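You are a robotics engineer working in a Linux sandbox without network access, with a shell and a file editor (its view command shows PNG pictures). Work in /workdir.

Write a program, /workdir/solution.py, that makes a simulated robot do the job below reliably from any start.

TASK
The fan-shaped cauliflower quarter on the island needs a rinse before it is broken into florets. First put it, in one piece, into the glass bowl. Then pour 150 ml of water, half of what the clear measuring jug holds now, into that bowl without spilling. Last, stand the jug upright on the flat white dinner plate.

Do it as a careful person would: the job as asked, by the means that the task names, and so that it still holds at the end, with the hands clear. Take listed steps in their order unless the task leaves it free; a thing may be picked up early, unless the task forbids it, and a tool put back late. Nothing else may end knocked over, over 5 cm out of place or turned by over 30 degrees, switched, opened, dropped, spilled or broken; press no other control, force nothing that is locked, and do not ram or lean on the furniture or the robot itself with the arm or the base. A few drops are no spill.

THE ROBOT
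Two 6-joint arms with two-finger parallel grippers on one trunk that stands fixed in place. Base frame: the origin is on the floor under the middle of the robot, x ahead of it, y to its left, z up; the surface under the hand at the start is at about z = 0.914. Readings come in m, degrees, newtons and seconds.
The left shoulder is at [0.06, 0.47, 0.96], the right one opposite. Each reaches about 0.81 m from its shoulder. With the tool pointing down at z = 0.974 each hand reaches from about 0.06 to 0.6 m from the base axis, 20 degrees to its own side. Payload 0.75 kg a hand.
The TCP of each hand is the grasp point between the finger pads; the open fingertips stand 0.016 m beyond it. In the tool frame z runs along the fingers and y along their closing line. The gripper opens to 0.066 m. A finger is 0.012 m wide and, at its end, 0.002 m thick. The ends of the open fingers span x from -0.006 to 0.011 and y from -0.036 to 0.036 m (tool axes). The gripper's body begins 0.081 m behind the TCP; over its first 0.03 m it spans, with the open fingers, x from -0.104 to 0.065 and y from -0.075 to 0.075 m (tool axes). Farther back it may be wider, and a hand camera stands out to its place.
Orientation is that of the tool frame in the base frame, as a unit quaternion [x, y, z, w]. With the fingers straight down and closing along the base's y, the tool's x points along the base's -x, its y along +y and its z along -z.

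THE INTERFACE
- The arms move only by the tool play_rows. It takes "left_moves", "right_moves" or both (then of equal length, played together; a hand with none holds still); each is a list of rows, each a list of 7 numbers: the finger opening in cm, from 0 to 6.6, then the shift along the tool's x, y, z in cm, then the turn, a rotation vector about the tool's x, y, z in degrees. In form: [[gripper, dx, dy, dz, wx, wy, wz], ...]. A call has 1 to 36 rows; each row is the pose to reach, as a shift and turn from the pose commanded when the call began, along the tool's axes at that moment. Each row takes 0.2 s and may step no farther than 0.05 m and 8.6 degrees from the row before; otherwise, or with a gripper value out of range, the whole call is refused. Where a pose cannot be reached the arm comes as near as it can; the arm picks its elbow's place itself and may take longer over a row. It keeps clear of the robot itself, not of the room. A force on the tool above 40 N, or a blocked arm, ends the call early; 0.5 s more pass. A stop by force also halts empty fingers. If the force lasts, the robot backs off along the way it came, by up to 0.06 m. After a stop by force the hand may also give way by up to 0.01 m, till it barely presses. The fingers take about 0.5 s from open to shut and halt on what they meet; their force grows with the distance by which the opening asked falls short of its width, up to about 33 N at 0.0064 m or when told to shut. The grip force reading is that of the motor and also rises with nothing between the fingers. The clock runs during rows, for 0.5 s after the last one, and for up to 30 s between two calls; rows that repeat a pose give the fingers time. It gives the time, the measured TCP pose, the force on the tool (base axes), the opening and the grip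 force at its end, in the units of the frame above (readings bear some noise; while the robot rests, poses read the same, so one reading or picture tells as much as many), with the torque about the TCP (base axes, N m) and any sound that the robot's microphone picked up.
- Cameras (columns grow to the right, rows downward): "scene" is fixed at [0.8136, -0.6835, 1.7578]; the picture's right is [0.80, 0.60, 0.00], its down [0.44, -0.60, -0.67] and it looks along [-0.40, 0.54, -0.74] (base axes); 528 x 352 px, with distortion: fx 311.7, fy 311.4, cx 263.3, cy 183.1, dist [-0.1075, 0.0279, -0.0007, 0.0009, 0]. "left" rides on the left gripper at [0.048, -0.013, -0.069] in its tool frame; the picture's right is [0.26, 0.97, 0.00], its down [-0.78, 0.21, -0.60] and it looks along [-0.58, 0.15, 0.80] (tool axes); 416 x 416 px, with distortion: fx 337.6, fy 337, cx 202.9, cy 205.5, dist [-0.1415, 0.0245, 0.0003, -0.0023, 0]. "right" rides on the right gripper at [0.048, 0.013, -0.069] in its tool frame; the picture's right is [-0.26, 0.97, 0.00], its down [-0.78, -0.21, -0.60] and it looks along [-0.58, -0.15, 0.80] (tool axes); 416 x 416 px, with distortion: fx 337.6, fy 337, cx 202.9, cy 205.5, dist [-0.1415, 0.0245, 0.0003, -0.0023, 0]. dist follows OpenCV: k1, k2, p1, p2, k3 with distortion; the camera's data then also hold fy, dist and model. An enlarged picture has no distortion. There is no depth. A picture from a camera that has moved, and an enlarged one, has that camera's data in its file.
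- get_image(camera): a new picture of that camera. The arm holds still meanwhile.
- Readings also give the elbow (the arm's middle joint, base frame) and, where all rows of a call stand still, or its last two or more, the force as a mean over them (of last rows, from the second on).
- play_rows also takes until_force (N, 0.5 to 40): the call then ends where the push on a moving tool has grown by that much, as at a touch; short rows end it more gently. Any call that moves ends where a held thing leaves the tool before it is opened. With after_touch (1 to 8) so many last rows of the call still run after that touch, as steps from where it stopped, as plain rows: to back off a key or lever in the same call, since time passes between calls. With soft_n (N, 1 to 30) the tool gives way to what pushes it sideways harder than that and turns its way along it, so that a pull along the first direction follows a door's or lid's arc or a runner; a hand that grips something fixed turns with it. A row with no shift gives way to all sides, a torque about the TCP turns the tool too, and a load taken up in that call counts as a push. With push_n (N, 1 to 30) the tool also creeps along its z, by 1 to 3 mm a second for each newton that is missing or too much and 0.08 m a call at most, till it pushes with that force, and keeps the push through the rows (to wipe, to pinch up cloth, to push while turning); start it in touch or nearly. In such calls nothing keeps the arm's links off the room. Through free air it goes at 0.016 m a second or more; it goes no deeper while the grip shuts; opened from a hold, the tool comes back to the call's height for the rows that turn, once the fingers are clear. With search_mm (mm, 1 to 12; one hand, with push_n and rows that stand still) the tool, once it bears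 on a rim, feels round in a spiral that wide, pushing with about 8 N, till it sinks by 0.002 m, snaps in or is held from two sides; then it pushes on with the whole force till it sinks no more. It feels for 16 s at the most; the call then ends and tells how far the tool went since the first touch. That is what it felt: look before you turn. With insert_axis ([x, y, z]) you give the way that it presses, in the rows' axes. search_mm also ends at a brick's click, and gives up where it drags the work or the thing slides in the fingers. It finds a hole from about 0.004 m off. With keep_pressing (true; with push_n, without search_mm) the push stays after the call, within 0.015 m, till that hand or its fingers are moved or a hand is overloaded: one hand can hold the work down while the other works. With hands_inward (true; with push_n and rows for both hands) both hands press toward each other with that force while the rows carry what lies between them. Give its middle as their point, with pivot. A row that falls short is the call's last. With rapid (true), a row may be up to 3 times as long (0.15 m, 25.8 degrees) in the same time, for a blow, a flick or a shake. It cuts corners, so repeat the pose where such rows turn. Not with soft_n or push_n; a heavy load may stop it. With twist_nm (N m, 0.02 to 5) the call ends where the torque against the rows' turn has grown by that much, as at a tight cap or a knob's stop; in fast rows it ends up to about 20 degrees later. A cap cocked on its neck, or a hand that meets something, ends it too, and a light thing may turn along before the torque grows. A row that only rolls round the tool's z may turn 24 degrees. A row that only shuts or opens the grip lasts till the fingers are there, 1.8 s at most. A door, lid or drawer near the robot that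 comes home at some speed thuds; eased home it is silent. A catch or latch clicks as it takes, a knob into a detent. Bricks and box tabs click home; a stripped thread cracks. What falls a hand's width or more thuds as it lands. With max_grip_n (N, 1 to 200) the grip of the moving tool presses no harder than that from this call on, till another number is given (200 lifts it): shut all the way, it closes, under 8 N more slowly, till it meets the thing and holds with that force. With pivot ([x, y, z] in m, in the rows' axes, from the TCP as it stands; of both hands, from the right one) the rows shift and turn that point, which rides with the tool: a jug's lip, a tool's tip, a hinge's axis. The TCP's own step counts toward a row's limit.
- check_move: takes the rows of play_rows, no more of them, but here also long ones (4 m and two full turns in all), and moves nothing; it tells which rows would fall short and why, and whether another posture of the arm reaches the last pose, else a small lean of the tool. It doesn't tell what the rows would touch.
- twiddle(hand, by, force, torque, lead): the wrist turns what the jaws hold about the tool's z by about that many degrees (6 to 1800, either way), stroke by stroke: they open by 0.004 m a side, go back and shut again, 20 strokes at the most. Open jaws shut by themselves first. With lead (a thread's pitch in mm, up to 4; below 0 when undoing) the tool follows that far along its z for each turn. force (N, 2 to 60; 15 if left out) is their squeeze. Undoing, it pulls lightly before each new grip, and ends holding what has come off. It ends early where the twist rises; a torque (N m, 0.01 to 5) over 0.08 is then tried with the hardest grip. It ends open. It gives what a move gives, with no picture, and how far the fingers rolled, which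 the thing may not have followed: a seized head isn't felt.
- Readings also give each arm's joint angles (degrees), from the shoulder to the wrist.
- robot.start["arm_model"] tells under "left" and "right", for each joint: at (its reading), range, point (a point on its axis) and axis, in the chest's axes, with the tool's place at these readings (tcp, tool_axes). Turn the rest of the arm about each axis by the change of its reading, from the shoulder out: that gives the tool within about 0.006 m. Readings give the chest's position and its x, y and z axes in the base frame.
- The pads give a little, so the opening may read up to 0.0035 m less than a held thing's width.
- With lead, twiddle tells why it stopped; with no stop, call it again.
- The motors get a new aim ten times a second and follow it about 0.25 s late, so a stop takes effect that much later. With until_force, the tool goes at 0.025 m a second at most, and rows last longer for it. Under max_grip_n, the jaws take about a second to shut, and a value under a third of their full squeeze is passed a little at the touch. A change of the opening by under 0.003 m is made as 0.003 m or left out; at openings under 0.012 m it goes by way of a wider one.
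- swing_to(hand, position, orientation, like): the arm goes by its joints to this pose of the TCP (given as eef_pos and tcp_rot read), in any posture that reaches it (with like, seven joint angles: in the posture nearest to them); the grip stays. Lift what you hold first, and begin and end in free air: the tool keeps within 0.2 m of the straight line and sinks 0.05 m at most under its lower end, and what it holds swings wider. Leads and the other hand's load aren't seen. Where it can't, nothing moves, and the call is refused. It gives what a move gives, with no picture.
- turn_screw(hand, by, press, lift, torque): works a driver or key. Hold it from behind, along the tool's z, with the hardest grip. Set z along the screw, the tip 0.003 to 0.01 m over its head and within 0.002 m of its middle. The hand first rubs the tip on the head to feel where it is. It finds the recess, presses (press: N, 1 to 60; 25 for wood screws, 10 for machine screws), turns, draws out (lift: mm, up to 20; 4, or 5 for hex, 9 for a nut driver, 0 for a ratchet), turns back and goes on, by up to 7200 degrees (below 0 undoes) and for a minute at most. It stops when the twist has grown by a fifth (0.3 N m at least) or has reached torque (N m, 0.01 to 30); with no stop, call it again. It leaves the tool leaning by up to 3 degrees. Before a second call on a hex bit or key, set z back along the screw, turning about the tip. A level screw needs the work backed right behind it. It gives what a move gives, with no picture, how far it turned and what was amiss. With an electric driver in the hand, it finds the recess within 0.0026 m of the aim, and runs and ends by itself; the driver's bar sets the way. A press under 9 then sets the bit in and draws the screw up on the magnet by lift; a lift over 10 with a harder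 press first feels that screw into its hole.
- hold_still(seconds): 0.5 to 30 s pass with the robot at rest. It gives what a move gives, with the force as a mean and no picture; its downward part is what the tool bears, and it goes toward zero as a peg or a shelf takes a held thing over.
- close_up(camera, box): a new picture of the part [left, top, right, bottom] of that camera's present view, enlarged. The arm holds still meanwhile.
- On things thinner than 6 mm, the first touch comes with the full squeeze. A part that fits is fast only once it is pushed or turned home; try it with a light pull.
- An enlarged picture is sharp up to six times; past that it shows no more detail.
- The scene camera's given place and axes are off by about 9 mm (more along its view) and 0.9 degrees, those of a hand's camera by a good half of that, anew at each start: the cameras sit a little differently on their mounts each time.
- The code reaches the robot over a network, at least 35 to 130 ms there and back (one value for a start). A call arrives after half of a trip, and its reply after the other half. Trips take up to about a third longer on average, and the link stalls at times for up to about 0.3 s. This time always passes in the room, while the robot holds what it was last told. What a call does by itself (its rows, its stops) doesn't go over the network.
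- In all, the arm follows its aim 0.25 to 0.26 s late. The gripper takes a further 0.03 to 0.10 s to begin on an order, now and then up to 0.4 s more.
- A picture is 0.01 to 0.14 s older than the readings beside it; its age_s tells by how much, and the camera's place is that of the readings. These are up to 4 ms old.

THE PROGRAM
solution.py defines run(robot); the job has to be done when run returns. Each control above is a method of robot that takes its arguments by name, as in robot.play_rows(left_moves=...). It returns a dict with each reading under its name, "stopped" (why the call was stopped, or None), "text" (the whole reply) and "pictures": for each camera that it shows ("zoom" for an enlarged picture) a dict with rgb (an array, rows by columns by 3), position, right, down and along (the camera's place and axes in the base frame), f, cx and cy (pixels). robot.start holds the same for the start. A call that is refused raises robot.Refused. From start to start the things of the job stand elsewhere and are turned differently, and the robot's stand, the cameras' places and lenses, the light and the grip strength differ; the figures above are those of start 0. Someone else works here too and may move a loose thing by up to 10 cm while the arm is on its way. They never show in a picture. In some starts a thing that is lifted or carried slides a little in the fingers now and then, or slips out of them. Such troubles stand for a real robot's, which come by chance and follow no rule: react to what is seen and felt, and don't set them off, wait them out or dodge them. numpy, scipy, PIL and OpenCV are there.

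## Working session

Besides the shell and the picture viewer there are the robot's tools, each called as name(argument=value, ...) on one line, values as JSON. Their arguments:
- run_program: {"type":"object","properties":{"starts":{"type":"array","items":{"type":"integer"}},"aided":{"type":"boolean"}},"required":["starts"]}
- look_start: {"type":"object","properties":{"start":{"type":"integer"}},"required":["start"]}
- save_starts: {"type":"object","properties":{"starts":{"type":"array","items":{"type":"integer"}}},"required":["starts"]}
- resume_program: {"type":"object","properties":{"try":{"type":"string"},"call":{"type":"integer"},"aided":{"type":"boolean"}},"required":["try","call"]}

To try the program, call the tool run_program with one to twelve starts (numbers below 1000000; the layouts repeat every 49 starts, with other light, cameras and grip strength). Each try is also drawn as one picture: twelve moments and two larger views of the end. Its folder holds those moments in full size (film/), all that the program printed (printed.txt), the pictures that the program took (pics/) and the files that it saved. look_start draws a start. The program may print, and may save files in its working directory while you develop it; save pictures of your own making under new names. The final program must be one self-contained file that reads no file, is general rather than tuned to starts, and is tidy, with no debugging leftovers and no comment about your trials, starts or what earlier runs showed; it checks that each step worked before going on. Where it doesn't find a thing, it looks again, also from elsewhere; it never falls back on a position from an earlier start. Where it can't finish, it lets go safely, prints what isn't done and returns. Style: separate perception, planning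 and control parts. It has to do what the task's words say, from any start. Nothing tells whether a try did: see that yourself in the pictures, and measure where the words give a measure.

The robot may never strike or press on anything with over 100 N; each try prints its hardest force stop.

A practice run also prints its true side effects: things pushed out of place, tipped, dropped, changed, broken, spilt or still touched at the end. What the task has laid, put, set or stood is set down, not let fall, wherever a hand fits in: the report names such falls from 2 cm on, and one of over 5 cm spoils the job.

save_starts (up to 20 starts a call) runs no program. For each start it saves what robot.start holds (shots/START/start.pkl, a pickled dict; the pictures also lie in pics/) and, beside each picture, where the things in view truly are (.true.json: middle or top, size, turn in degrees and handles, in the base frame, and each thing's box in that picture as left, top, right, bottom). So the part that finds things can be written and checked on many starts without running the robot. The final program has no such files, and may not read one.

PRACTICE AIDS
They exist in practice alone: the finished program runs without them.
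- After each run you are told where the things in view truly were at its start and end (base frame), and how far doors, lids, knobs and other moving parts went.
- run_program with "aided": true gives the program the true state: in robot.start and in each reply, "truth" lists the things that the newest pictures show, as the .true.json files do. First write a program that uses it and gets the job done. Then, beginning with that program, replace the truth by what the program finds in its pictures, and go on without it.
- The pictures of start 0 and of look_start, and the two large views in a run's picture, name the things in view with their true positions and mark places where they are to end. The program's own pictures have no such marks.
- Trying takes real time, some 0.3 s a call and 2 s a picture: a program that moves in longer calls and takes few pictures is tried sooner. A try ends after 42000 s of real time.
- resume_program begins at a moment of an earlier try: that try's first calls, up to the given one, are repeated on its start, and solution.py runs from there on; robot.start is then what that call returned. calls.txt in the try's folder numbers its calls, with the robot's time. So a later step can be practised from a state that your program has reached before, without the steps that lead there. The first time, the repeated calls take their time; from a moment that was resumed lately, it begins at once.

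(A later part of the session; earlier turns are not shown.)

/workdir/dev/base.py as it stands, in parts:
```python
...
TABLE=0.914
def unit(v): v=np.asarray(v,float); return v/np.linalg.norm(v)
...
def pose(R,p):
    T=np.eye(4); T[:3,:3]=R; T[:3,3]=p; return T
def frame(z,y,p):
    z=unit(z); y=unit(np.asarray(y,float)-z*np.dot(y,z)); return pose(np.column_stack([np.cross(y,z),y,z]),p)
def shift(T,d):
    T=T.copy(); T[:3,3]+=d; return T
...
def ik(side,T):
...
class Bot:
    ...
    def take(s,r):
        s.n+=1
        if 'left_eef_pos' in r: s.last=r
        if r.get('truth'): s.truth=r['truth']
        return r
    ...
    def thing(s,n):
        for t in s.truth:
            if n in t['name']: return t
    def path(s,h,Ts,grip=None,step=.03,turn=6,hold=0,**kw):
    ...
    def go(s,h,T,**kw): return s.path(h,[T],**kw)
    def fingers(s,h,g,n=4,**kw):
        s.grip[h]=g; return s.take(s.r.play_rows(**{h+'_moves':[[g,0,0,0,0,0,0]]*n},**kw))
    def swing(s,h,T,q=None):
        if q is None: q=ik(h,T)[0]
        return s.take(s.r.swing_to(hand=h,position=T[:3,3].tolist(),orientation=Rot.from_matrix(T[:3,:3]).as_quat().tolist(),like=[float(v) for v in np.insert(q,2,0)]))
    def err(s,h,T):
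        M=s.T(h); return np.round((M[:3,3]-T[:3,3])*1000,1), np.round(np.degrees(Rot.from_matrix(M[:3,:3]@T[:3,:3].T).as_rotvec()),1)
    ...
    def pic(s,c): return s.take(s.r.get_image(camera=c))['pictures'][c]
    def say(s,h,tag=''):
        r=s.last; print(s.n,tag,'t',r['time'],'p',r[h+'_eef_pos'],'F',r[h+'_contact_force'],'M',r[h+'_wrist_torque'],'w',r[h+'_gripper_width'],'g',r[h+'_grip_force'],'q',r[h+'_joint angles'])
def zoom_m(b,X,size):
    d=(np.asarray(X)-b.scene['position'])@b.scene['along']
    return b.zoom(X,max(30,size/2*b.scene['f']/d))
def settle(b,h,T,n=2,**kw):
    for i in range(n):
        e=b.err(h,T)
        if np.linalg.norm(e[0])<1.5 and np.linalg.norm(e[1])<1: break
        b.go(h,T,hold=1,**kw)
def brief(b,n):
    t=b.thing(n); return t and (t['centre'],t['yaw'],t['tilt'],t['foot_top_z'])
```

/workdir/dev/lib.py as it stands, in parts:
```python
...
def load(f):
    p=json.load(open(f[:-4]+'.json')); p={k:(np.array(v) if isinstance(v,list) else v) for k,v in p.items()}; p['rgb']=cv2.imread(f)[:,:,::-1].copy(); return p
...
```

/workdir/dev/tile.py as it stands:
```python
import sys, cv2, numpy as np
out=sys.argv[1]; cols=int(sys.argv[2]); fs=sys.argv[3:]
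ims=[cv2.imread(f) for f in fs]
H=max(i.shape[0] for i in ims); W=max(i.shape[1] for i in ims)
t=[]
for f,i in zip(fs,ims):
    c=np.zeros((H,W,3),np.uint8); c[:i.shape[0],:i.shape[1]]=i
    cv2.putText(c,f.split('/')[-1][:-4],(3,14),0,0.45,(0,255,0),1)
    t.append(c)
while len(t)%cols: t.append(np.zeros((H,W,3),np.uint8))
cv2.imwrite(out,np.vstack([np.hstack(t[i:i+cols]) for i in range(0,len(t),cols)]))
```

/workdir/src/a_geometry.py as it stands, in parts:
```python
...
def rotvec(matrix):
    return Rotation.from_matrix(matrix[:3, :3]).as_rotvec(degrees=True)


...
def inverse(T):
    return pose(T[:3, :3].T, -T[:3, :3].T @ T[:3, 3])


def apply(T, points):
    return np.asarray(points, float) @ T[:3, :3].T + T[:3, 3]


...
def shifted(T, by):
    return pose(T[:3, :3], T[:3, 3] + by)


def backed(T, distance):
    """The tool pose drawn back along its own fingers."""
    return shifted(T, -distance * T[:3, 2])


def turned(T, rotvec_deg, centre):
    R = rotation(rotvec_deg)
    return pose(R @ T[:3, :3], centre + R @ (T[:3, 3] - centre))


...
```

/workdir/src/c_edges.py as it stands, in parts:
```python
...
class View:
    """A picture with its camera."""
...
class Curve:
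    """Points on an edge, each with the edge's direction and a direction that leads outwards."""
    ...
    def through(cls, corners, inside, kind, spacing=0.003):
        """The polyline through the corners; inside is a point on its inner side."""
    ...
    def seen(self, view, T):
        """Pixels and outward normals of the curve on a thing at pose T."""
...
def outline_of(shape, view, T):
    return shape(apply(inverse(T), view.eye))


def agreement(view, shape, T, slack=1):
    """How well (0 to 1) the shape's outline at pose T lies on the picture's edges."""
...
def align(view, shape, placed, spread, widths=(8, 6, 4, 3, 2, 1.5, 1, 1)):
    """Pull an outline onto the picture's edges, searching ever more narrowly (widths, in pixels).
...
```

View /workdir/view/a.png

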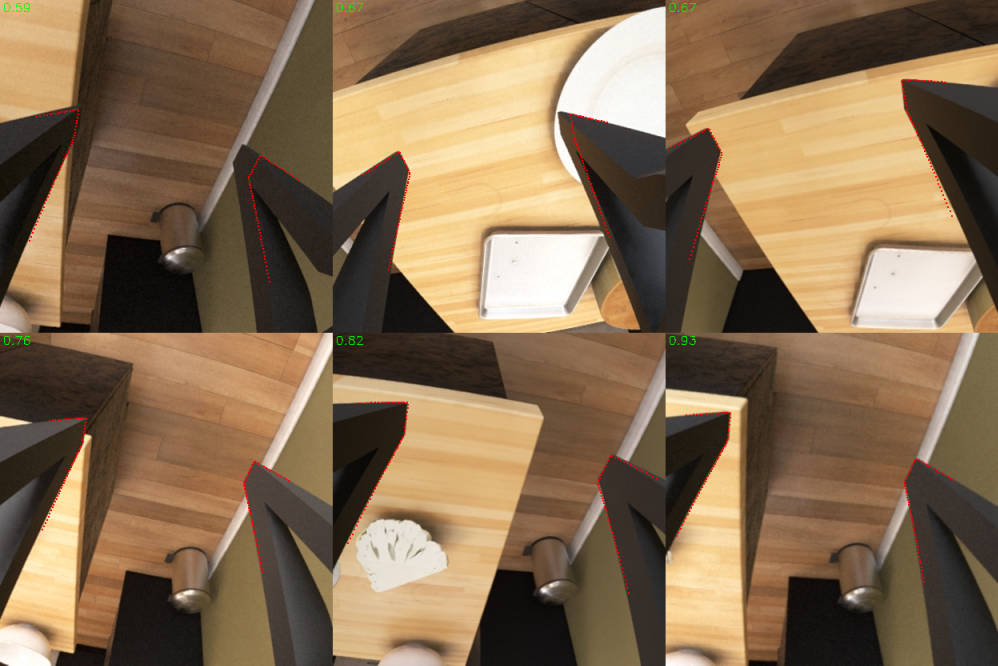

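```bash
cd /workdir; cat > dev/qm2.py <<'E'
exec(open('dev/lib.py').read())
from scipy.spatial import ConvexHull
Xs,VV=pickle.load(open('dev/recon2.pkl','rb')); R=pickle.load(open('dev/planes.pkl','rb')); A,B,T=pickle.load(open('dev/qm.pkl','rb'))
d=np.load('dev/hull.npz'); S=d['S']; P=np.moveaxis(d['g'],0,-1)[S<0]
for k in 'ABT': n,c=R[k]; P=P[(P-c)@n<0]
print('vol',len(P)*.15**3,P.mean(0)*1000)
com=P.mean(0)
rim=np.vstack([A,B,T]); C=Xs[ConvexHull(Xs).vertices]
for k in 'ABT': n,c=R[k]; C=C[(C-c)@n<-.003]
pts=rim.copy(); sel=[]
for i in range(30):
    H=ConvexHull(pts).equations; e=(C@H[:,:3].T+H[:,3]).max(1); j=e.argmax()
    if e[j]<.0015: break
    sel.append(C[j]); pts=np.vstack([pts,C[j]])
com=np.round(com,3)
f=lambda P: str([tuple(int(v) for v in p) for p in np.round((np.array(P)-com)*1000)])
print('com',com);print(f(A));print(f(B));print(f(T));print(f(sel))
for k in 'ABT': n,c=R[k]; print(k,n,(c-com)@n*1000)
E
python3 dev/qm2.py
```

```text
vol 479.21287499999994 [-9.486  8.077 37.909]
com [-0.009  0.008  0.038]
[(48, -31, 40), (56, -32, 29), (62, -30, 18), (65, -24, 7), (66, -17, -3), (61, -4, -11), (57, 6, -15), (51, 16, -16), (45, 20, -12), (44, 26, -17), (41, 32, -20), (29, 46, -16), (20, 53, -11), (12, 57, -3), (7, 56, 6), (0, 65, 8), (-9, 73, 12), (-15, 73, 21), (-23, 70, 36)]
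[(-23, 68, 36), (-30, 68, 29), (-36, 65, 22), (-41, 57, 15), (-45, 47, 9), (-44, 38, 8), (-50, 37, 3), (-54, 32, -3), (-57, 21, -9), (-60, 12, -13), (-58, 2, -13), (-55, -3, -11), (-57, -10, -14), (-55, -24, -15), (-50, -37, -12), (-43, -48, -7), (-35, -51, 1), (-30, -57, 5), (-21, -60, 14), (-13, -59, 22), (-9, -53, 27)]
[(50, -34, 40), (41, -39, 38), (29, -41, 36), (20, -45, 34), (10, -47, 32), (0, -53, 29), (-8, -56, 27)]
[(15, -29, -35), (-22, 22, -33), (-20, -19, -38), (6, 31, -33), (-29, -36, -31), (16, -48, 2), (-36, 14, -32), (-33, -55, -6), (-37, 56, 5), (22, -50, 14), (-40, 20, -28), (25, 32, -29), (-4, 60, -6), (-46, -38, -20), (-7, 5, -38), (-48, -13, -23), (28, 41, -22)]
A [0.717 0.52  0.464] 36.96965164208758
B [-0.714 -0.13   0.688] 32.27294390722507
T [-0.181 -0.093  0.979] 33.46549327212662
```

```bash
cd /workdir; cat > src/d_shapes.py <<'E'
# ----------------------------------------------------------------------------
# Perception: the shapes of the things
# ----------------------------------------------------------------------------


def finger_outline(_eye):
    """The open fingers as their own camera sees them (tool frame)."""
    corners = np.array([(10.7, 42.9, 0), (8.3, 32.9, 16), (-3, 33.5, 16), (-9.7, 33.5, -25)]) / 1000
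    return [Curve.through(corners * (1, side, 1), np.array([0.003, side * 0.037, 0]), DARK, 0.0012)
            for side in (-1, 1)]


class Quarter:
    """The cauliflower quarter about its centre of mass, lying on its curd.

    Two fan-shaped cut faces and the flat coring cut between them, over a round curd.
    """

    HEIGHT = 0.038
    RIMS = [np.array(rim) / 1000 for rim in (
        [(48, -31, 40), (56, -32, 29), (62, -30, 18), (65, -24, 7), (66, -17, -3), (61, -4, -11),
         (57, 6, -15), (51, 16, -16), (45, 20, -12), (44, 26, -17), (41, 32, -20), (29, 46, -16),
         (20, 53, -11), (12, 57, -3), (7, 56, 6), (0, 65, 8), (-9, 73, 12), (-15, 73, 21), (-23, 69, 36)],
        [(-23, 69, 36), (-30, 68, 29), (-36, 65, 22), (-41, 57, 15), (-45, 47, 9), (-44, 38, 8),
         (-50, 37, 3), (-54, 32, -3), (-57, 21, -9), (-60, 12, -13), (-58, 2, -13), (-55, -3, -11),
         (-57, -10, -14), (-55, -24, -15), (-50, -37, -12), (-43, -48, -7), (-35, -51, 1),
         (-30, -57, 5), (-21, -60, 14), (-13, -59, 22), (-9, -55, 27)],
        [(-9, -55, 27), (0, -53, 29), (10, -47, 32), (20, -45, 34), (29, -41, 36), (41, -39, 38),
         (48, -31, 40)])]
    NORMALS = unit([(0.717, 0.520, 0.464), (-0.714, -0.130, 0.688), (-0.181, -0.093, 0.979)])
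    OFFSETS = np.array([0.0370, 0.0323, 0.0335])
    CURD = np.array([
        (15, -29, -35), (-22, 22, -33), (-20, -19, -38), (6, 31, -33), (-29, -36, -31), (16, -48, 2),
        (-36, 14, -32), (-33, -55, -6), (-37, 56, 5), (22, -50, 14), (-40, 20, -28), (25, 32, -29),
        (-4, 60, -6), (-46, -38, -20), (-7, 5, -38), (-48, -13, -23), (28, 41, -22)]) / 1000
    POINTS = np.vstack([CURD] + RIMS)
    RIM_CURVES = [Curve.through(rim, rim.mean(axis=0), PALE) for rim in RIMS]

    @classmethod
    def outline(cls, eye):
        facing = (cls.NORMALS @ eye - cls.OFFSETS) / np.linalg.norm(eye) > 0.1
        curves = list(itertools.compress(cls.RIM_CURVES, facing))
        for fan, rim in zip(facing, cls.RIMS[:2]):
            if fan != facing[2]:
                curves.append(Curve.through(rim[[0, -1]], np.zeros(3), PALE))
        if facing[0] and facing[2]:
            curves.append(Curve.through(cls.RIMS[0][[0, -1]], np.zeros(3), LINE))
        local = apply(inverse(frame(-eye, np.roll(eye, 1) + X, eye)), cls.POINTS)
        hull = cv2.convexHull((local[:, :2] / local[:, 2:]).astype(np.float32), returnPoints=False).ravel()
        on_seen_rim = np.concatenate([np.zeros(len(cls.CURD), bool)]
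                                     + [np.full(len(rim), f) for rim, f in zip(cls.RIMS, facing)])
        for pair in zip(hull, np.roll(hull, 1)):
            ends = cls.POINTS[list(pair)]
            if not on_seen_rim[list(pair)].all() and np.linalg.norm(ends[0] - ends[1]) < 0.08:
                curves.append(Curve.through(ends, np.zeros(3), PALE, 0.005))
        return curves


E
cat > src/e_find.py <<'E'
# ----------------------------------------------------------------------------
# Perception: finding the things
# ----------------------------------------------------------------------------


def camera_mount_error(view, tool):
    """The correction, in the tool frame, that puts the open fingers where their camera sees them."""
    best = (0.0, np.eye(4))
    for guess in itertools.product((-0.005, 0, 0.005), (-0.003, 0.003), (0,)):
        T = align(view, finger_outline, lambda x: tool @ pose(place=x + guess), [0.005] * 3,
                  (10, 8, 6, 4, 3, 2, 1.5, 1, 1))
        best = max(best, (agreement(view, finger_outline, T), inverse(T) @ tool), key=lambda b: b[0])
    return best


def on_table(view, T, tilt=3.0, shift=0.02, spin=15.0):
    """Unknowns for a thing that stands near T, seen by a camera whose tilt is a little off."""
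    def placed(x):
        near = turned(shifted(T, x[:3]), Z * x[3], T[:3, 3] + x[:3])
        skewed = turned(near, (x[4], x[5], 0), view.eye)
        return shifted(skewed, (near - skewed)[:3, 3] * (1, 1, 0))
    return placed, [shift, shift, 0.005, spin, tilt, tilt]


E
cat > dev/mk.sh <<'E'
#!/bin/bash
cat /workdir/src/[a-e]*.py <(sed 's/^def frame(/def frame_(/; s/^def unit(/def unit_(/; s/^def pose(/def pose_(/' /workdir/dev/base.py) "$1" > /workdir/solution.py
E
cat >> dev/base.py <<'E'
def wview(b,h):
    v=View(b.pic(h)); T=b.T(h); v.pose=T@b.mount[h]@inverse(T)@v.pose; return v
def calib(b):
    b.mount={}
    for h in('left','right'):
        a,b.mount[h]=camera_mount_error(View(b.r.start['pictures'][h]),b.T(h)); print('mount',h,round(a,2),(b.mount[h][:3,3]*1000).round(1))
def dump(name,view,shape,T):
    im=view.rgb[:,:,::-1].copy()
    for c in outline_of(shape,view,T):
        for p in c.seen(view,T)[0]:
            u,v=np.round(p).astype(int)
            if 0<=u<im.shape[1] and 0<=v<im.shape[0]: im[v:v+2,u:u+2]=(0,0,255)
    cv2.imwrite(name+'.png',im)
E
cat > dev/e5.py <<'E'
def qgrasp(s,w,phi):
    nA,nB,nT=Quarter.NORMALS; dA,dB,_=Quarter.OFFSETS
    c=unit(nA-nB); u=unit(nA+nB); r=np.cross(u,c)
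    m=s*r+u*(dA+dB-w*(nA@c))/(2*nA@u)+c*(dA-dB)/(2*nA@c)
    a=-(u*np.cos(np.radians(phi))+r*np.sin(np.radians(phi)))
    G=frame(a,c,m); return G@pose(place=(-.0026,0,-.016))
def see(b,h,Q,name):
    v=wview(b,h); best=(0,None)
    for d in [(0,0),(.01,0),(-.01,0),(0,.01),(0,-.01)]:
        T=align(v,Quarter.outline,*on_table(v,shifted(Q,d+(0,))),widths=(12,10,8,6,4,3,2,1.5,1,1)); a=agreement(v,Quarter.outline,T)
        if a>best[0]: best=(a,T)
    a,T=best; dump(name,v,Quarter.outline,T); print(name,round(a,2),((T[:3,3]-Q[:3,3])*1000).round(1),rotvec(T@inverse(Q)).round(1)); return T
def run(robot):
    b=Bot(robot); h='left'; calib(b)
    q=np.array(b.thing('quarter')['centre'])*[1,1,0]+[0,0,TABLE]
    s,w,phi,F={0.456:(0,.053,0,12),0.506:(.006,.048,0,20),0.556:(0,.053,0,33)}[q[0]]
    Q=pose(place=q+[-.009,.008,.038]); g=qgrasp(s,w,phi)
    print(ik(h,Q@g))
    pre=backed(Q@g,.06)
    b.swing(h,shift(pre,[0,0,.03])); b.go(h,pre); Q=see(b,h,Q,'q1')
    pre=backed(Q@g,.025); b.go(h,pre,step=.015); settle(b,h,pre); Q=see(b,h,Q,'q2')
    G=Q@g
    b.go(h,G,step=.008); settle(b,h,G); b.say(h,'at'); print(b.err(h,G)); Q=see(b,h,Q,'q3'); zoom_m(b,G[:3,3],.2); print(brief(b,'quarter'))
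    b.fingers(h,0,8,max_grip_n=F); b.say(h,'shut'); b.pic(h); print(brief(b,'quarter'))
    b.go(h,shift(G,[0,0,.04]),step=.006,hold=3); b.say(h,'up'); b.pic(h); zoom_m(b,G[:3,3],.2); print(brief(b,'quarter'))
    b.take(robot.hold_still(seconds=8)); b.say(h,'held'); b.pic(h); print(brief(b,'quarter'))
    b.go(h,shift(G,[0,0,.004]),step=.006); b.fingers(h,6.6); b.go(h,pre)
E
dev/mk.sh dev/e5.py
```

```text
(no output)
```

run_program(starts=[5,2,0], aided=true)

```text
start 5: the program ran to its end; ended at 32 s after 22 calls; force stops 0; side effects: quarter is still touched; picture: runs/010_start5/film.png
truly, at the start (base frame, m): cored cauliflower quarter middle [0.456, 0.281, 0.976], turned -90.0 degrees; glass bowl middle [0.434, 0.086, 0.961], turned 96.0 degrees; measuring jug middle [0.356, -0.109, 0.986], turned 2.0 degrees; dinner plate middle [0.36, -0.37, 0.926], turned -90.0 degrees; cauliflower floret middle [0.43, 0.331, 0.968], turned -90.0 degrees; cauliflower floret middle [0.415, 0.306, 0.947], turned -90.0 degrees; cauliflower floret middle [0.46, 0.316, 0.947], turned -90.0 degrees; cauliflower floret middle [0.419, 0.266, 0.943], turned -90.0 degrees; cauliflower floret middle [0.437, 0.247, 0.954], turned -90.0 degrees; cauliflower floret middle [0.475, 0.279, 0.942], turned -90.0 degrees; cauliflower floret middle [0.485, 0.263, 0.968], turned -90.0 degrees
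truly, at the end (base frame, m): cored cauliflower quarter middle [0.464, 0.292, 0.979], turned -94.0 degrees; glass bowl middle [0.434, 0.086, 0.961], turned 96.0 degrees; measuring jug middle [0.356, -0.109, 0.986], turned 2.0 degrees; dinner plate middle [0.36, -0.37, 0.926], turned -90.0 degrees; cauliflower floret middle [0.44, 0.34, 0.959], turned -94.0 degrees; cauliflower floret middle [0.419, 0.312, 0.952], turned -94.0 degrees; cauliflower floret middle [0.439, 0.256, 0.976], turned -94.0 degrees; cauliflower floret middle [0.419, 0.272, 0.963], turned -94.0 degrees; cauliflower floret middle [0.463, 0.314, 0.939], turned -94.0 degrees; cauliflower floret middle [0.489, 0.268, 0.972], turned -94.0 degrees; cauliflower floret middle [0.474, 0.276, 0.945], turned -94.0 degrees; cauliflower leaf middle [0.417, 0.244, 0.974], turned -94.0 degrees
mount left 0.78 [-5.7  0.8  7.3]
mount right 0.72 [ 1.5 -0.6 -5.6]
[array([ 15.09333321,  10.32434067,  92.43650408,  18.90814732,
        73.24583863, -54.13008198]), array([  15.09333321,   10.32434067,   92.43650408, -161.09185268,
        -73.24583863,  125.86991802])]
q1 0.57 [-3.4 -2.3  1.2] [-0.2  1.7 -0.1]
q2 0.52 [ 1.3 -0.4  0.8] [0.3 0.2 0.3]
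10 at t 9.5 p [0.4491, 0.2974, 0.9879] F [-11.1, 2.4, -2.9] M [0.03, -0.4, 0.17] w 0.066 g 0.1 q [15.4, 11.6, 0.0, 90.9, 19.0, 75.5, -53.1]
(array([-0.9, -0.2, -2.6]), array([ 0.2,  0.2, -0.2]))
q3 0.49 [ 0.1  1.  -0.5] [-1.6 -1.2 -0. ]
([0.456, 0.281, 0.976], -90.0, 0, [0.959, 0.992])
13 shut t 16.9 p [0.4504, 0.2976, 0.9893] F [-1.7, 0.2, 3.9] M [0.11, -0.16, 0.01] w 0.0525 g 9.7 q [15.2, 11.5, 0.0, 90.7, 19.4, 75.5, -53.0]
([0.456, 0.279, 0.976], -89.0, 0, [0.959, 0.992])
STOP stopped in row 5 (left hand): the held thing left the tool; the commanded pose is now the measured one
15 up t 19.3 p [0.4499, 0.2979, 1.0056] F [1.8, 0.7, 2.1] M [-0.14, 0.09, -0.03] w 0.0277 g 0.1 q [15.3, 11.5, 0.0, 87.5, 18.7, 79.4, -51.5]
([0.45, 0.276, 0.978], -89.0, 4, [0.958, 0.998])
18 held t 28.1 p [0.4512, 0.2995, 1.0095] F [-0.3, 1.2, 2.0] M [0.05, -0.25, 0.09] w 0.0 g 6.9 q [15.1, 11.1, 0.0, 87.3, 18.6, 79.4, -51.3]
([0.445, 0.273, 0.977], -95.0, 5, [0.957, 0.998])

start 2: the program ran to its end; ended at 31 s after 21 calls; force stops 0; side effects: quarter is still touched; picture: runs/010_start2/film.png
truly, at the start (base frame, m): cored cauliflower quarter middle [0.506, 0.381, 0.976], turned -90.0 degrees; glass bowl middle [0.44, 0.175, 0.961], turned -83.0 degrees; measuring jug middle [0.45, -0.049, 0.986], turned 6.0 degrees; dinner plate middle [0.375, -0.303, 0.926], turned 93.0 degrees; cauliflower leaf middle [0.469, 0.335, 0.943], turned -90.0 degrees; cauliflower floret middle [0.487, 0.347, 0.954], turned -90.0 degrees; cauliflower floret middle [0.469, 0.366, 0.943], turned -90.0 degrees; cauliflower floret middle [0.465, 0.406, 0.947], turned -90.0 degrees; cauliflower floret middle [0.535, 0.363, 0.968], turned -90.0 degrees; cauliflower floret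 middle [0.48, 0.431, 0.968], turned -90.0 degrees; cauliflower floret middle [0.525, 0.379, 0.942], turned -90.0 degrees; cauliflower floret middle [0.51, 0.416, 0.947], turned -90.0 degrees
truly, at the end (base frame, m): cored cauliflower quarter middle [0.525, 0.39, 0.977], turned -91.0 degrees; glass bowl middle [0.44, 0.175, 0.961], turned -83.0 degrees; measuring jug middle [0.45, -0.049, 0.986], turned 6.0 degrees; dinner plate middle [0.375, -0.303, 0.926], turned 93.0 degrees; cauliflower floret middle [0.498, 0.438, 0.964], turned -91.0 degrees; cauliflower floret middle [0.477, 0.411, 0.957], turned -91.0 degrees; cauliflower floret middle [0.479, 0.37, 0.964], turned -91.0 degrees; cauliflower floret middle [0.5, 0.354, 0.974], turned -91.0 degrees; cauliflower floret middle [0.52, 0.415, 0.94], turned -91.0 degrees; cauliflower floret middle [0.532, 0.377, 0.941], turned -91.0 degrees; cauliflower leaf middle [0.479, 0.341, 0.973], turned -91.0 degrees; cauliflower floret middle [0.55, 0.368, 0.966], turned -91.0 degrees
mount left 0.8 [-2.4  1.1  0.8]
mount right 0.75 [-8.8  2.9  2.1]
[array([-7.99373498e-02,  1.65900442e+01,  8.31769726e+01,  1.89509777e+01,
        8.09245097e+01, -6.75726724e+01]), array([-7.99373498e-02,  1.65900442e+01,  8.31769726e+01, -1.61049022e+02,
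       -8.09245097e+01,  1.12427328e+02])]
q1 0.59 [-7.5  6.5 -8.6] [ 4.8  2.  -3.9]
q2 0.55 [ 1.7 -2.4  2.1] [-0.6 -0.4 -0.1]
9 at t 9.3 p [0.4944, 0.407, 0.9812] F [-3.4, -1.2, -2.7] M [0.12, -0.43, 0.06] w 0.066 g 0.1 q [1.6, 18.2, 0.0, 81.8, 14.7, 83.2, -68.6]
(array([-0.3, -0.6, -3.5]), array([-0.2,  0.3, -0. ]))
q3 0.49 [ 0.5 -2.   0.3] [-0.3 -0.3 -0.3]
([0.506, 0.381, 0.976], -90.0, 0, [0.959, 0.992])
12 shut t 15.9 p [0.494, 0.4093, 0.987] F [-10.9, 0.3, 1.5] M [-0.01, -0.31, 0.15] w 0.0409 g 15.9 q [1.3, 17.6, 0.0, 81.5, 14.9, 83.6, -68.6]
([0.507, 0.381, 0.976], -89.0, 1, [0.958, 0.993])
STOP stopped in row 5 (left hand): the held thing left the tool; the commanded pose is now the measured one
14 up t 18.3 p [0.4945, 0.4085, 1.005] F [6.4, -1.0, 2.5] M [-0.03, 0.39, -0.05] w 0.0 g 21.7 q [1.6, 17.7, 0.0, 77.9, 14.3, 87.5, -67.2]
([0.505, 0.376, 0.976], -88.0, 0, [0.959, 0.992])
17 held t 27.2 p [0.4944, 0.4086, 1.0045] F [3.3, -1.1, 2.2] M [-0.03, 0.27, 0.02] w 0.0 g 21.8 q [1.6, 17.6, 0.0, 78.1, 14.3, 87.4, -67.2]
([0.505, 0.376, 0.976], -88.0, 0, [0.959, 0.992])

start 0: the program ran to its end; ended at 28 s after 21 calls; force stops 0; side effects: quarter is still touched; picture: runs/010_start0/film.png
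truly, at the start (base frame, m): cored cauliflower quarter middle [0.556, 0.331, 0.976], turned -90.0 degrees; glass bowl middle [0.486, 0.135, 0.961], turned -9.0 degrees; measuring jug middle [0.386, -0.06, 0.986], turned 2.0 degrees; dinner plate middle [0.429, -0.378, 0.926], turned 178.0 degrees; cauliflower floret middle [0.53, 0.381, 0.968], turned -90.0 degrees; cauliflower floret middle [0.515, 0.356, 0.947], turned -90.0 degrees; cauliflower floret middle [0.519, 0.316, 0.943], turned -90.0 degrees; cauliflower floret middle [0.537, 0.297, 0.954], turned -90.0 degrees; cauliflower floret middle [0.575, 0.329, 0.942], turned -90.0 degrees; cauliflower floret middle [0.585, 0.313, 0.968], turned -90.0 degrees
truly, at the end (base frame, m): cored cauliflower quarter middle [0.571, 0.34, 0.978], turned -92.0 degrees; glass bowl middle [0.486, 0.135, 0.961], turned -9.0 degrees; measuring jug middle [0.386, -0.06, 0.986], turned 2.0 degrees; dinner plate middle [0.429, -0.378, 0.926], turned 178.0 degrees; cauliflower floret middle [0.523, 0.361, 0.958], turned -92.0 degrees; cauliflower floret middle [0.545, 0.388, 0.963], turned -92.0 degrees; cauliflower floret middle [0.525, 0.321, 0.966], turned -92.0 degrees; cauliflower floret middle [0.545, 0.304, 0.976], turned -92.0 degrees; cauliflower floret middle [0.566, 0.363, 0.939], turned -92.0 degrees; cauliflower floret middle [0.595, 0.316, 0.967], turned -92.0 degrees; cauliflower floret middle [0.577, 0.325, 0.942], turned -92.0 degrees; cauliflower leaf middle [0.524, 0.292, 0.976], turned -92.0 degrees
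mount left 0.76 [-2.  -2.4  0.9]
mount right 0.63 [-2.9  1.1 -0.5]
[array([  6.45062031,  28.29792375,  65.0615541 ,  18.67634874,
        84.89672695, -59.30256761]), array([   6.45062031,   28.29792375,   65.0615541 , -161.32365126,
        -84.89672695,  120.69743239])]
q1 0.56 [-3.6  0.1  1. ] [-1.2  2.  -1.2]
q2 0.54 [1.2 0.3 0.2] [-0.1  0.   0.2]
9 at t 9.0 p [0.5487, 0.3502, 0.9925] F [-10.7, 1.4, -3.5] M [0.09, -0.3, 0.09] w 0.0659 g 0.0 q [5.9, 29.3, 0.0, 63.2, 20.2, 87.7, -60.3]
(array([-1.2, -1.1,  3. ]), array([-0.2, -0.4, -0.1]))
q3 0.5 [ 0.7  0.2 -0.3] [0.  0.1 0.2]
([0.556, 0.331, 0.976], -90.0, 0, [0.959, 0.992])
12 shut t 12.1 p [0.5509, 0.3529, 1.0093] F [-4.8, 2.6, 9.0] M [0.15, -0.31, 0.04] w 0.0 g 26.0 q [5.5, 27.9, 0.0, 62.3, 20.2, 87.8, -59.9]
([0.546, 0.323, 0.977], -94.0, 3, [0.957, 0.996])
14 up t 14.3 p [0.5472, 0.3491, 1.017] F [-21.7, 1.5, -8.4] M [-0.09, -0.24, 0.02] w 0.0 g 25.9 q [6.1, 31.1, 0.0, 55.3, 20.0, 95.6, -57.6]
([0.549, 0.32, 0.976], -94.0, 0, [0.959, 0.992])
17 held t 23.2 p [0.5479, 0.3484, 1.0171] F [-12.3, 1.5, -1.7] M [-0.09, -0.13, 0.04] w 0.0 g 25.4 q [6.2, 31.3, 0.0, 55.1, 20.0, 95.7, -57.6]
([0.549, 0.32, 0.976], -94.0, 0, [0.959, 0.992])
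```

```bash
cd /workdir; ls runs/010_start5 runs/010_start5/pics | tr '\n' ' '; R=runs/010_start5; S=runs/010_start2; python3 dev/tile.py view/a.png 4 $R/q2.png $R/q3.png $(ls $R/pics/*left.png | tail -3 | head -2) $S/q2.png $S/q3.png $(ls $S/pics/*left.png | tail -3 | head -2)
```

```text
runs/010_start5: calls.txt film film.png pics printed.txt q1.png q2.png q3.png solution.py  runs/010_start5/pics: 000_left.json 000_left.png 000_right.json 000_right.png 000_scene.json 000_scene.png 003_left.json 003_left.png 008_left.json 008_left.png 012_left.json 012_left.png 013_zoom.json 013_zoom.png 016_left.json 016_left.png 018_left.json 018_left.png 019_zoom.json 019_zoom.png 022_left.json 022_left.png 
```

View /workdir/view/a.png

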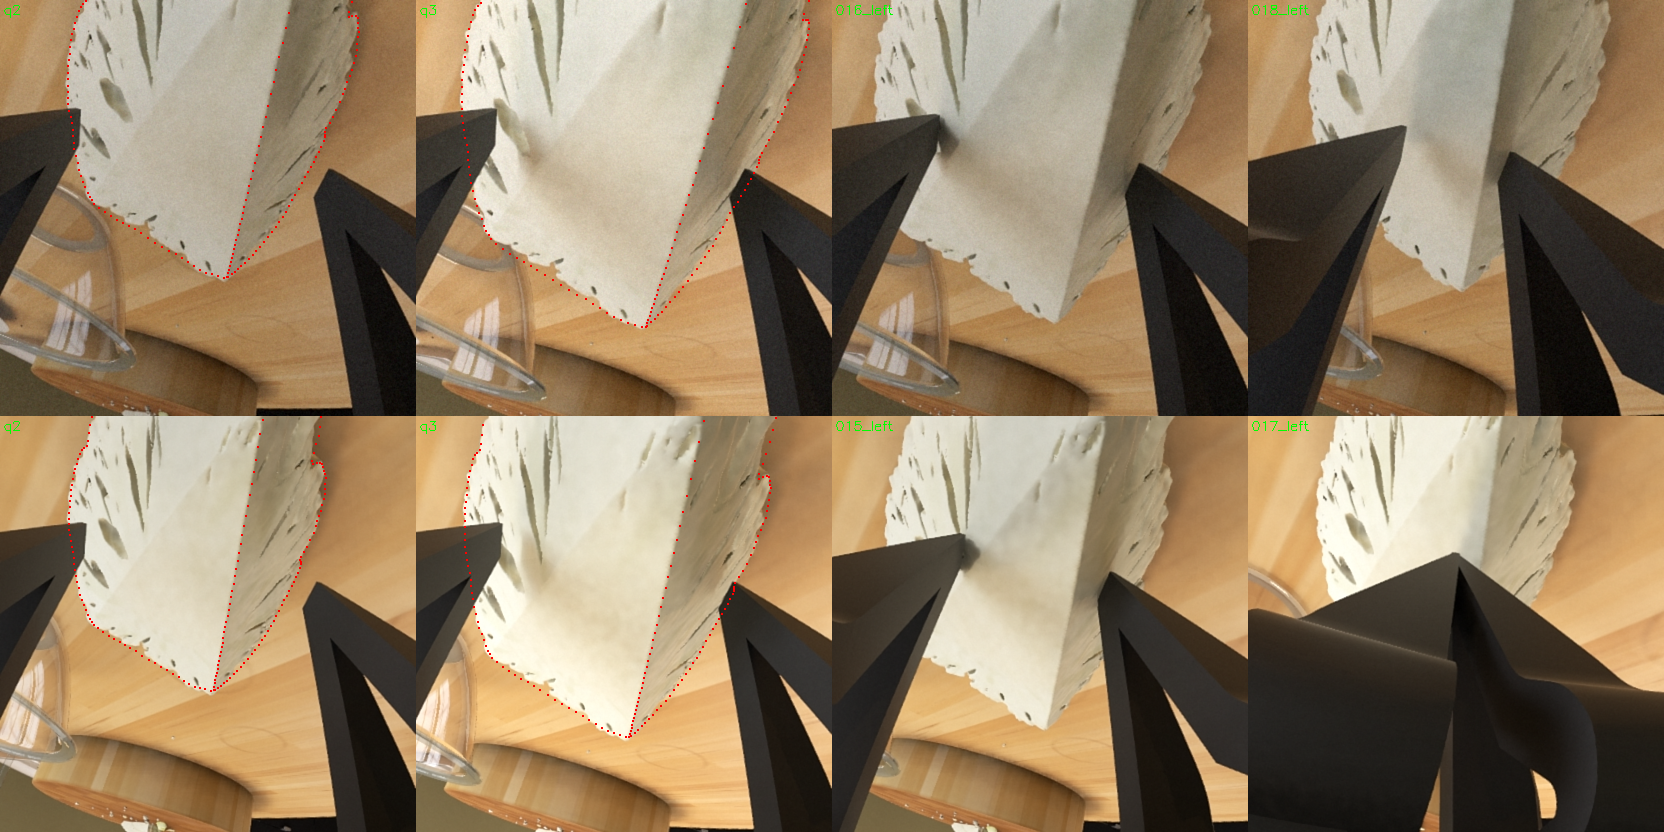

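```bash
cd /workdir
cat >> dev/base.py <<'E'
def see(b,h,Q,name,tilt=3,quiet=False):
    v=wview(b,h); best=(0,None)
    for d in [(0,0),(.01,0),(-.01,0),(0,.01),(0,-.01)]:
        T=align(v,Quarter.outline,*on_table(v,shifted(Q,d+(0,)),tilt),widths=(12,10,8,6,4,3,2,1.5,1,1)); a=agreement(v,Quarter.outline,T)
        if a>best[0]: best=(a,T)
    a,T=best; dump(name,v,Quarter.outline,T)
    if not quiet: print(name,round(a,2),((T[:3,3]-Q[:3,3])*1000).round(1),rotvec(T@inverse(Q)).round(1))
    return T
def variant(b,L):
    J={0.354:0,0.356:1,0.299:3,0.428:4,0.313:5,0.27:6,0.334:7}; c=b.thing('jug')['centre']; k=J[c[0]]
    if k==1 and c[1]>-.12: k=2
    print('VARIANT',L[k]); return L[k]   # starts 3 4 5 7 12 26 29 40
def st(b,h,tag):
    r=b.last; t=b.thing('quarter'); print(tag,'w',r[h+'_gripper_width'],'g',r[h+'_grip_force'],'Fz',r[h+'_contact_force'][2],'z',r[h+'_eef_pos'][2],t and (t['centre'],t['yaw'],t['tilt']))
E
cat > dev/e6.py <<'E'
def run(robot):
    b=Bot(robot); h='left'; calib(b)
    q=np.array(b.thing('quarter')['centre'])*[1,1,0]+[0,0,TABLE]
    kind,el,out,z,F,spin=variant(b,[('ab',75,.058,.003,15,0),('ab',45,.056,.005,15,65),('ab',25,.053,.008,15,65),('ab',45,.056,.005,8,65),('t',30,.048,.017,8,55)])
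    c=unit([.952,.304,0]); e=np.cross(Z,c)
    a=-e*np.cos(np.radians(el))-Z*np.sin(np.radians(el))
    if kind=='ab': g=frame(a,c,-.004*c+out*e+z*Z)@pose(place=(-.0026,0,-.016))
    else: g=frame(a,np.cross(c,a)*np.sign(np.cross(c,a)[2])*-1,-.003*c+out*e+z*Z)@pose(place=(-.0026,0,-.016))
    Q=pose(place=q+[-.009,.008,.038])
    pre=backed(Q@g,.07)
    b.swing(h,shift(pre,[0,0,.03])); b.go(h,pre); Q=see(b,h,Q,'q1',quiet=True)
    pre=backed(Q@g,.03); b.go(h,pre,step=.015); settle(b,h,pre); Q=see(b,h,Q,'q2')
    G=Q@g
    b.go(h,backed(G,.004),step=.008); settle(b,h,G,3); print(b.err(h,G)); see(b,h,Q,'q3')
    b.fingers(h,0,8,max_grip_n=F); b.pic(h); st(b,h,'shut')
    held=inverse(Q)@b.T(h)
    for k in range(1,4):
        P=[]
        for s in np.linspace((k-1)/3,k/3,8)[1:]:
            if spin:
                O=turned(Q,c*spin*s,Q[:3,3]); O=shifted(O,Z*(apply(Q,Quarter.POINTS)[:,2].min()-apply(O,Quarter.POINTS)[:,2].min()+min(.012,s*.04)))
            else: O=shifted(Q,Z*.08*s)
            P.append(O@held)
        b.path(h,P); zoom_m(b,G[:3,3]+[0,-.03,.02],.22); st(b,h,f'roll{k}')
    T=b.T(h); b.go(h,shift(T,[0,0,.06]),step=.006,hold=3); b.pic(h); zoom_m(b,G[:3,3]+[0,-.03,.06],.25); st(b,h,'up')
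    b.take(robot.hold_still(seconds=8)); b.pic(h); st(b,h,'held')
E
dev/mk.sh dev/e6.py
```

```text
(no output)
```

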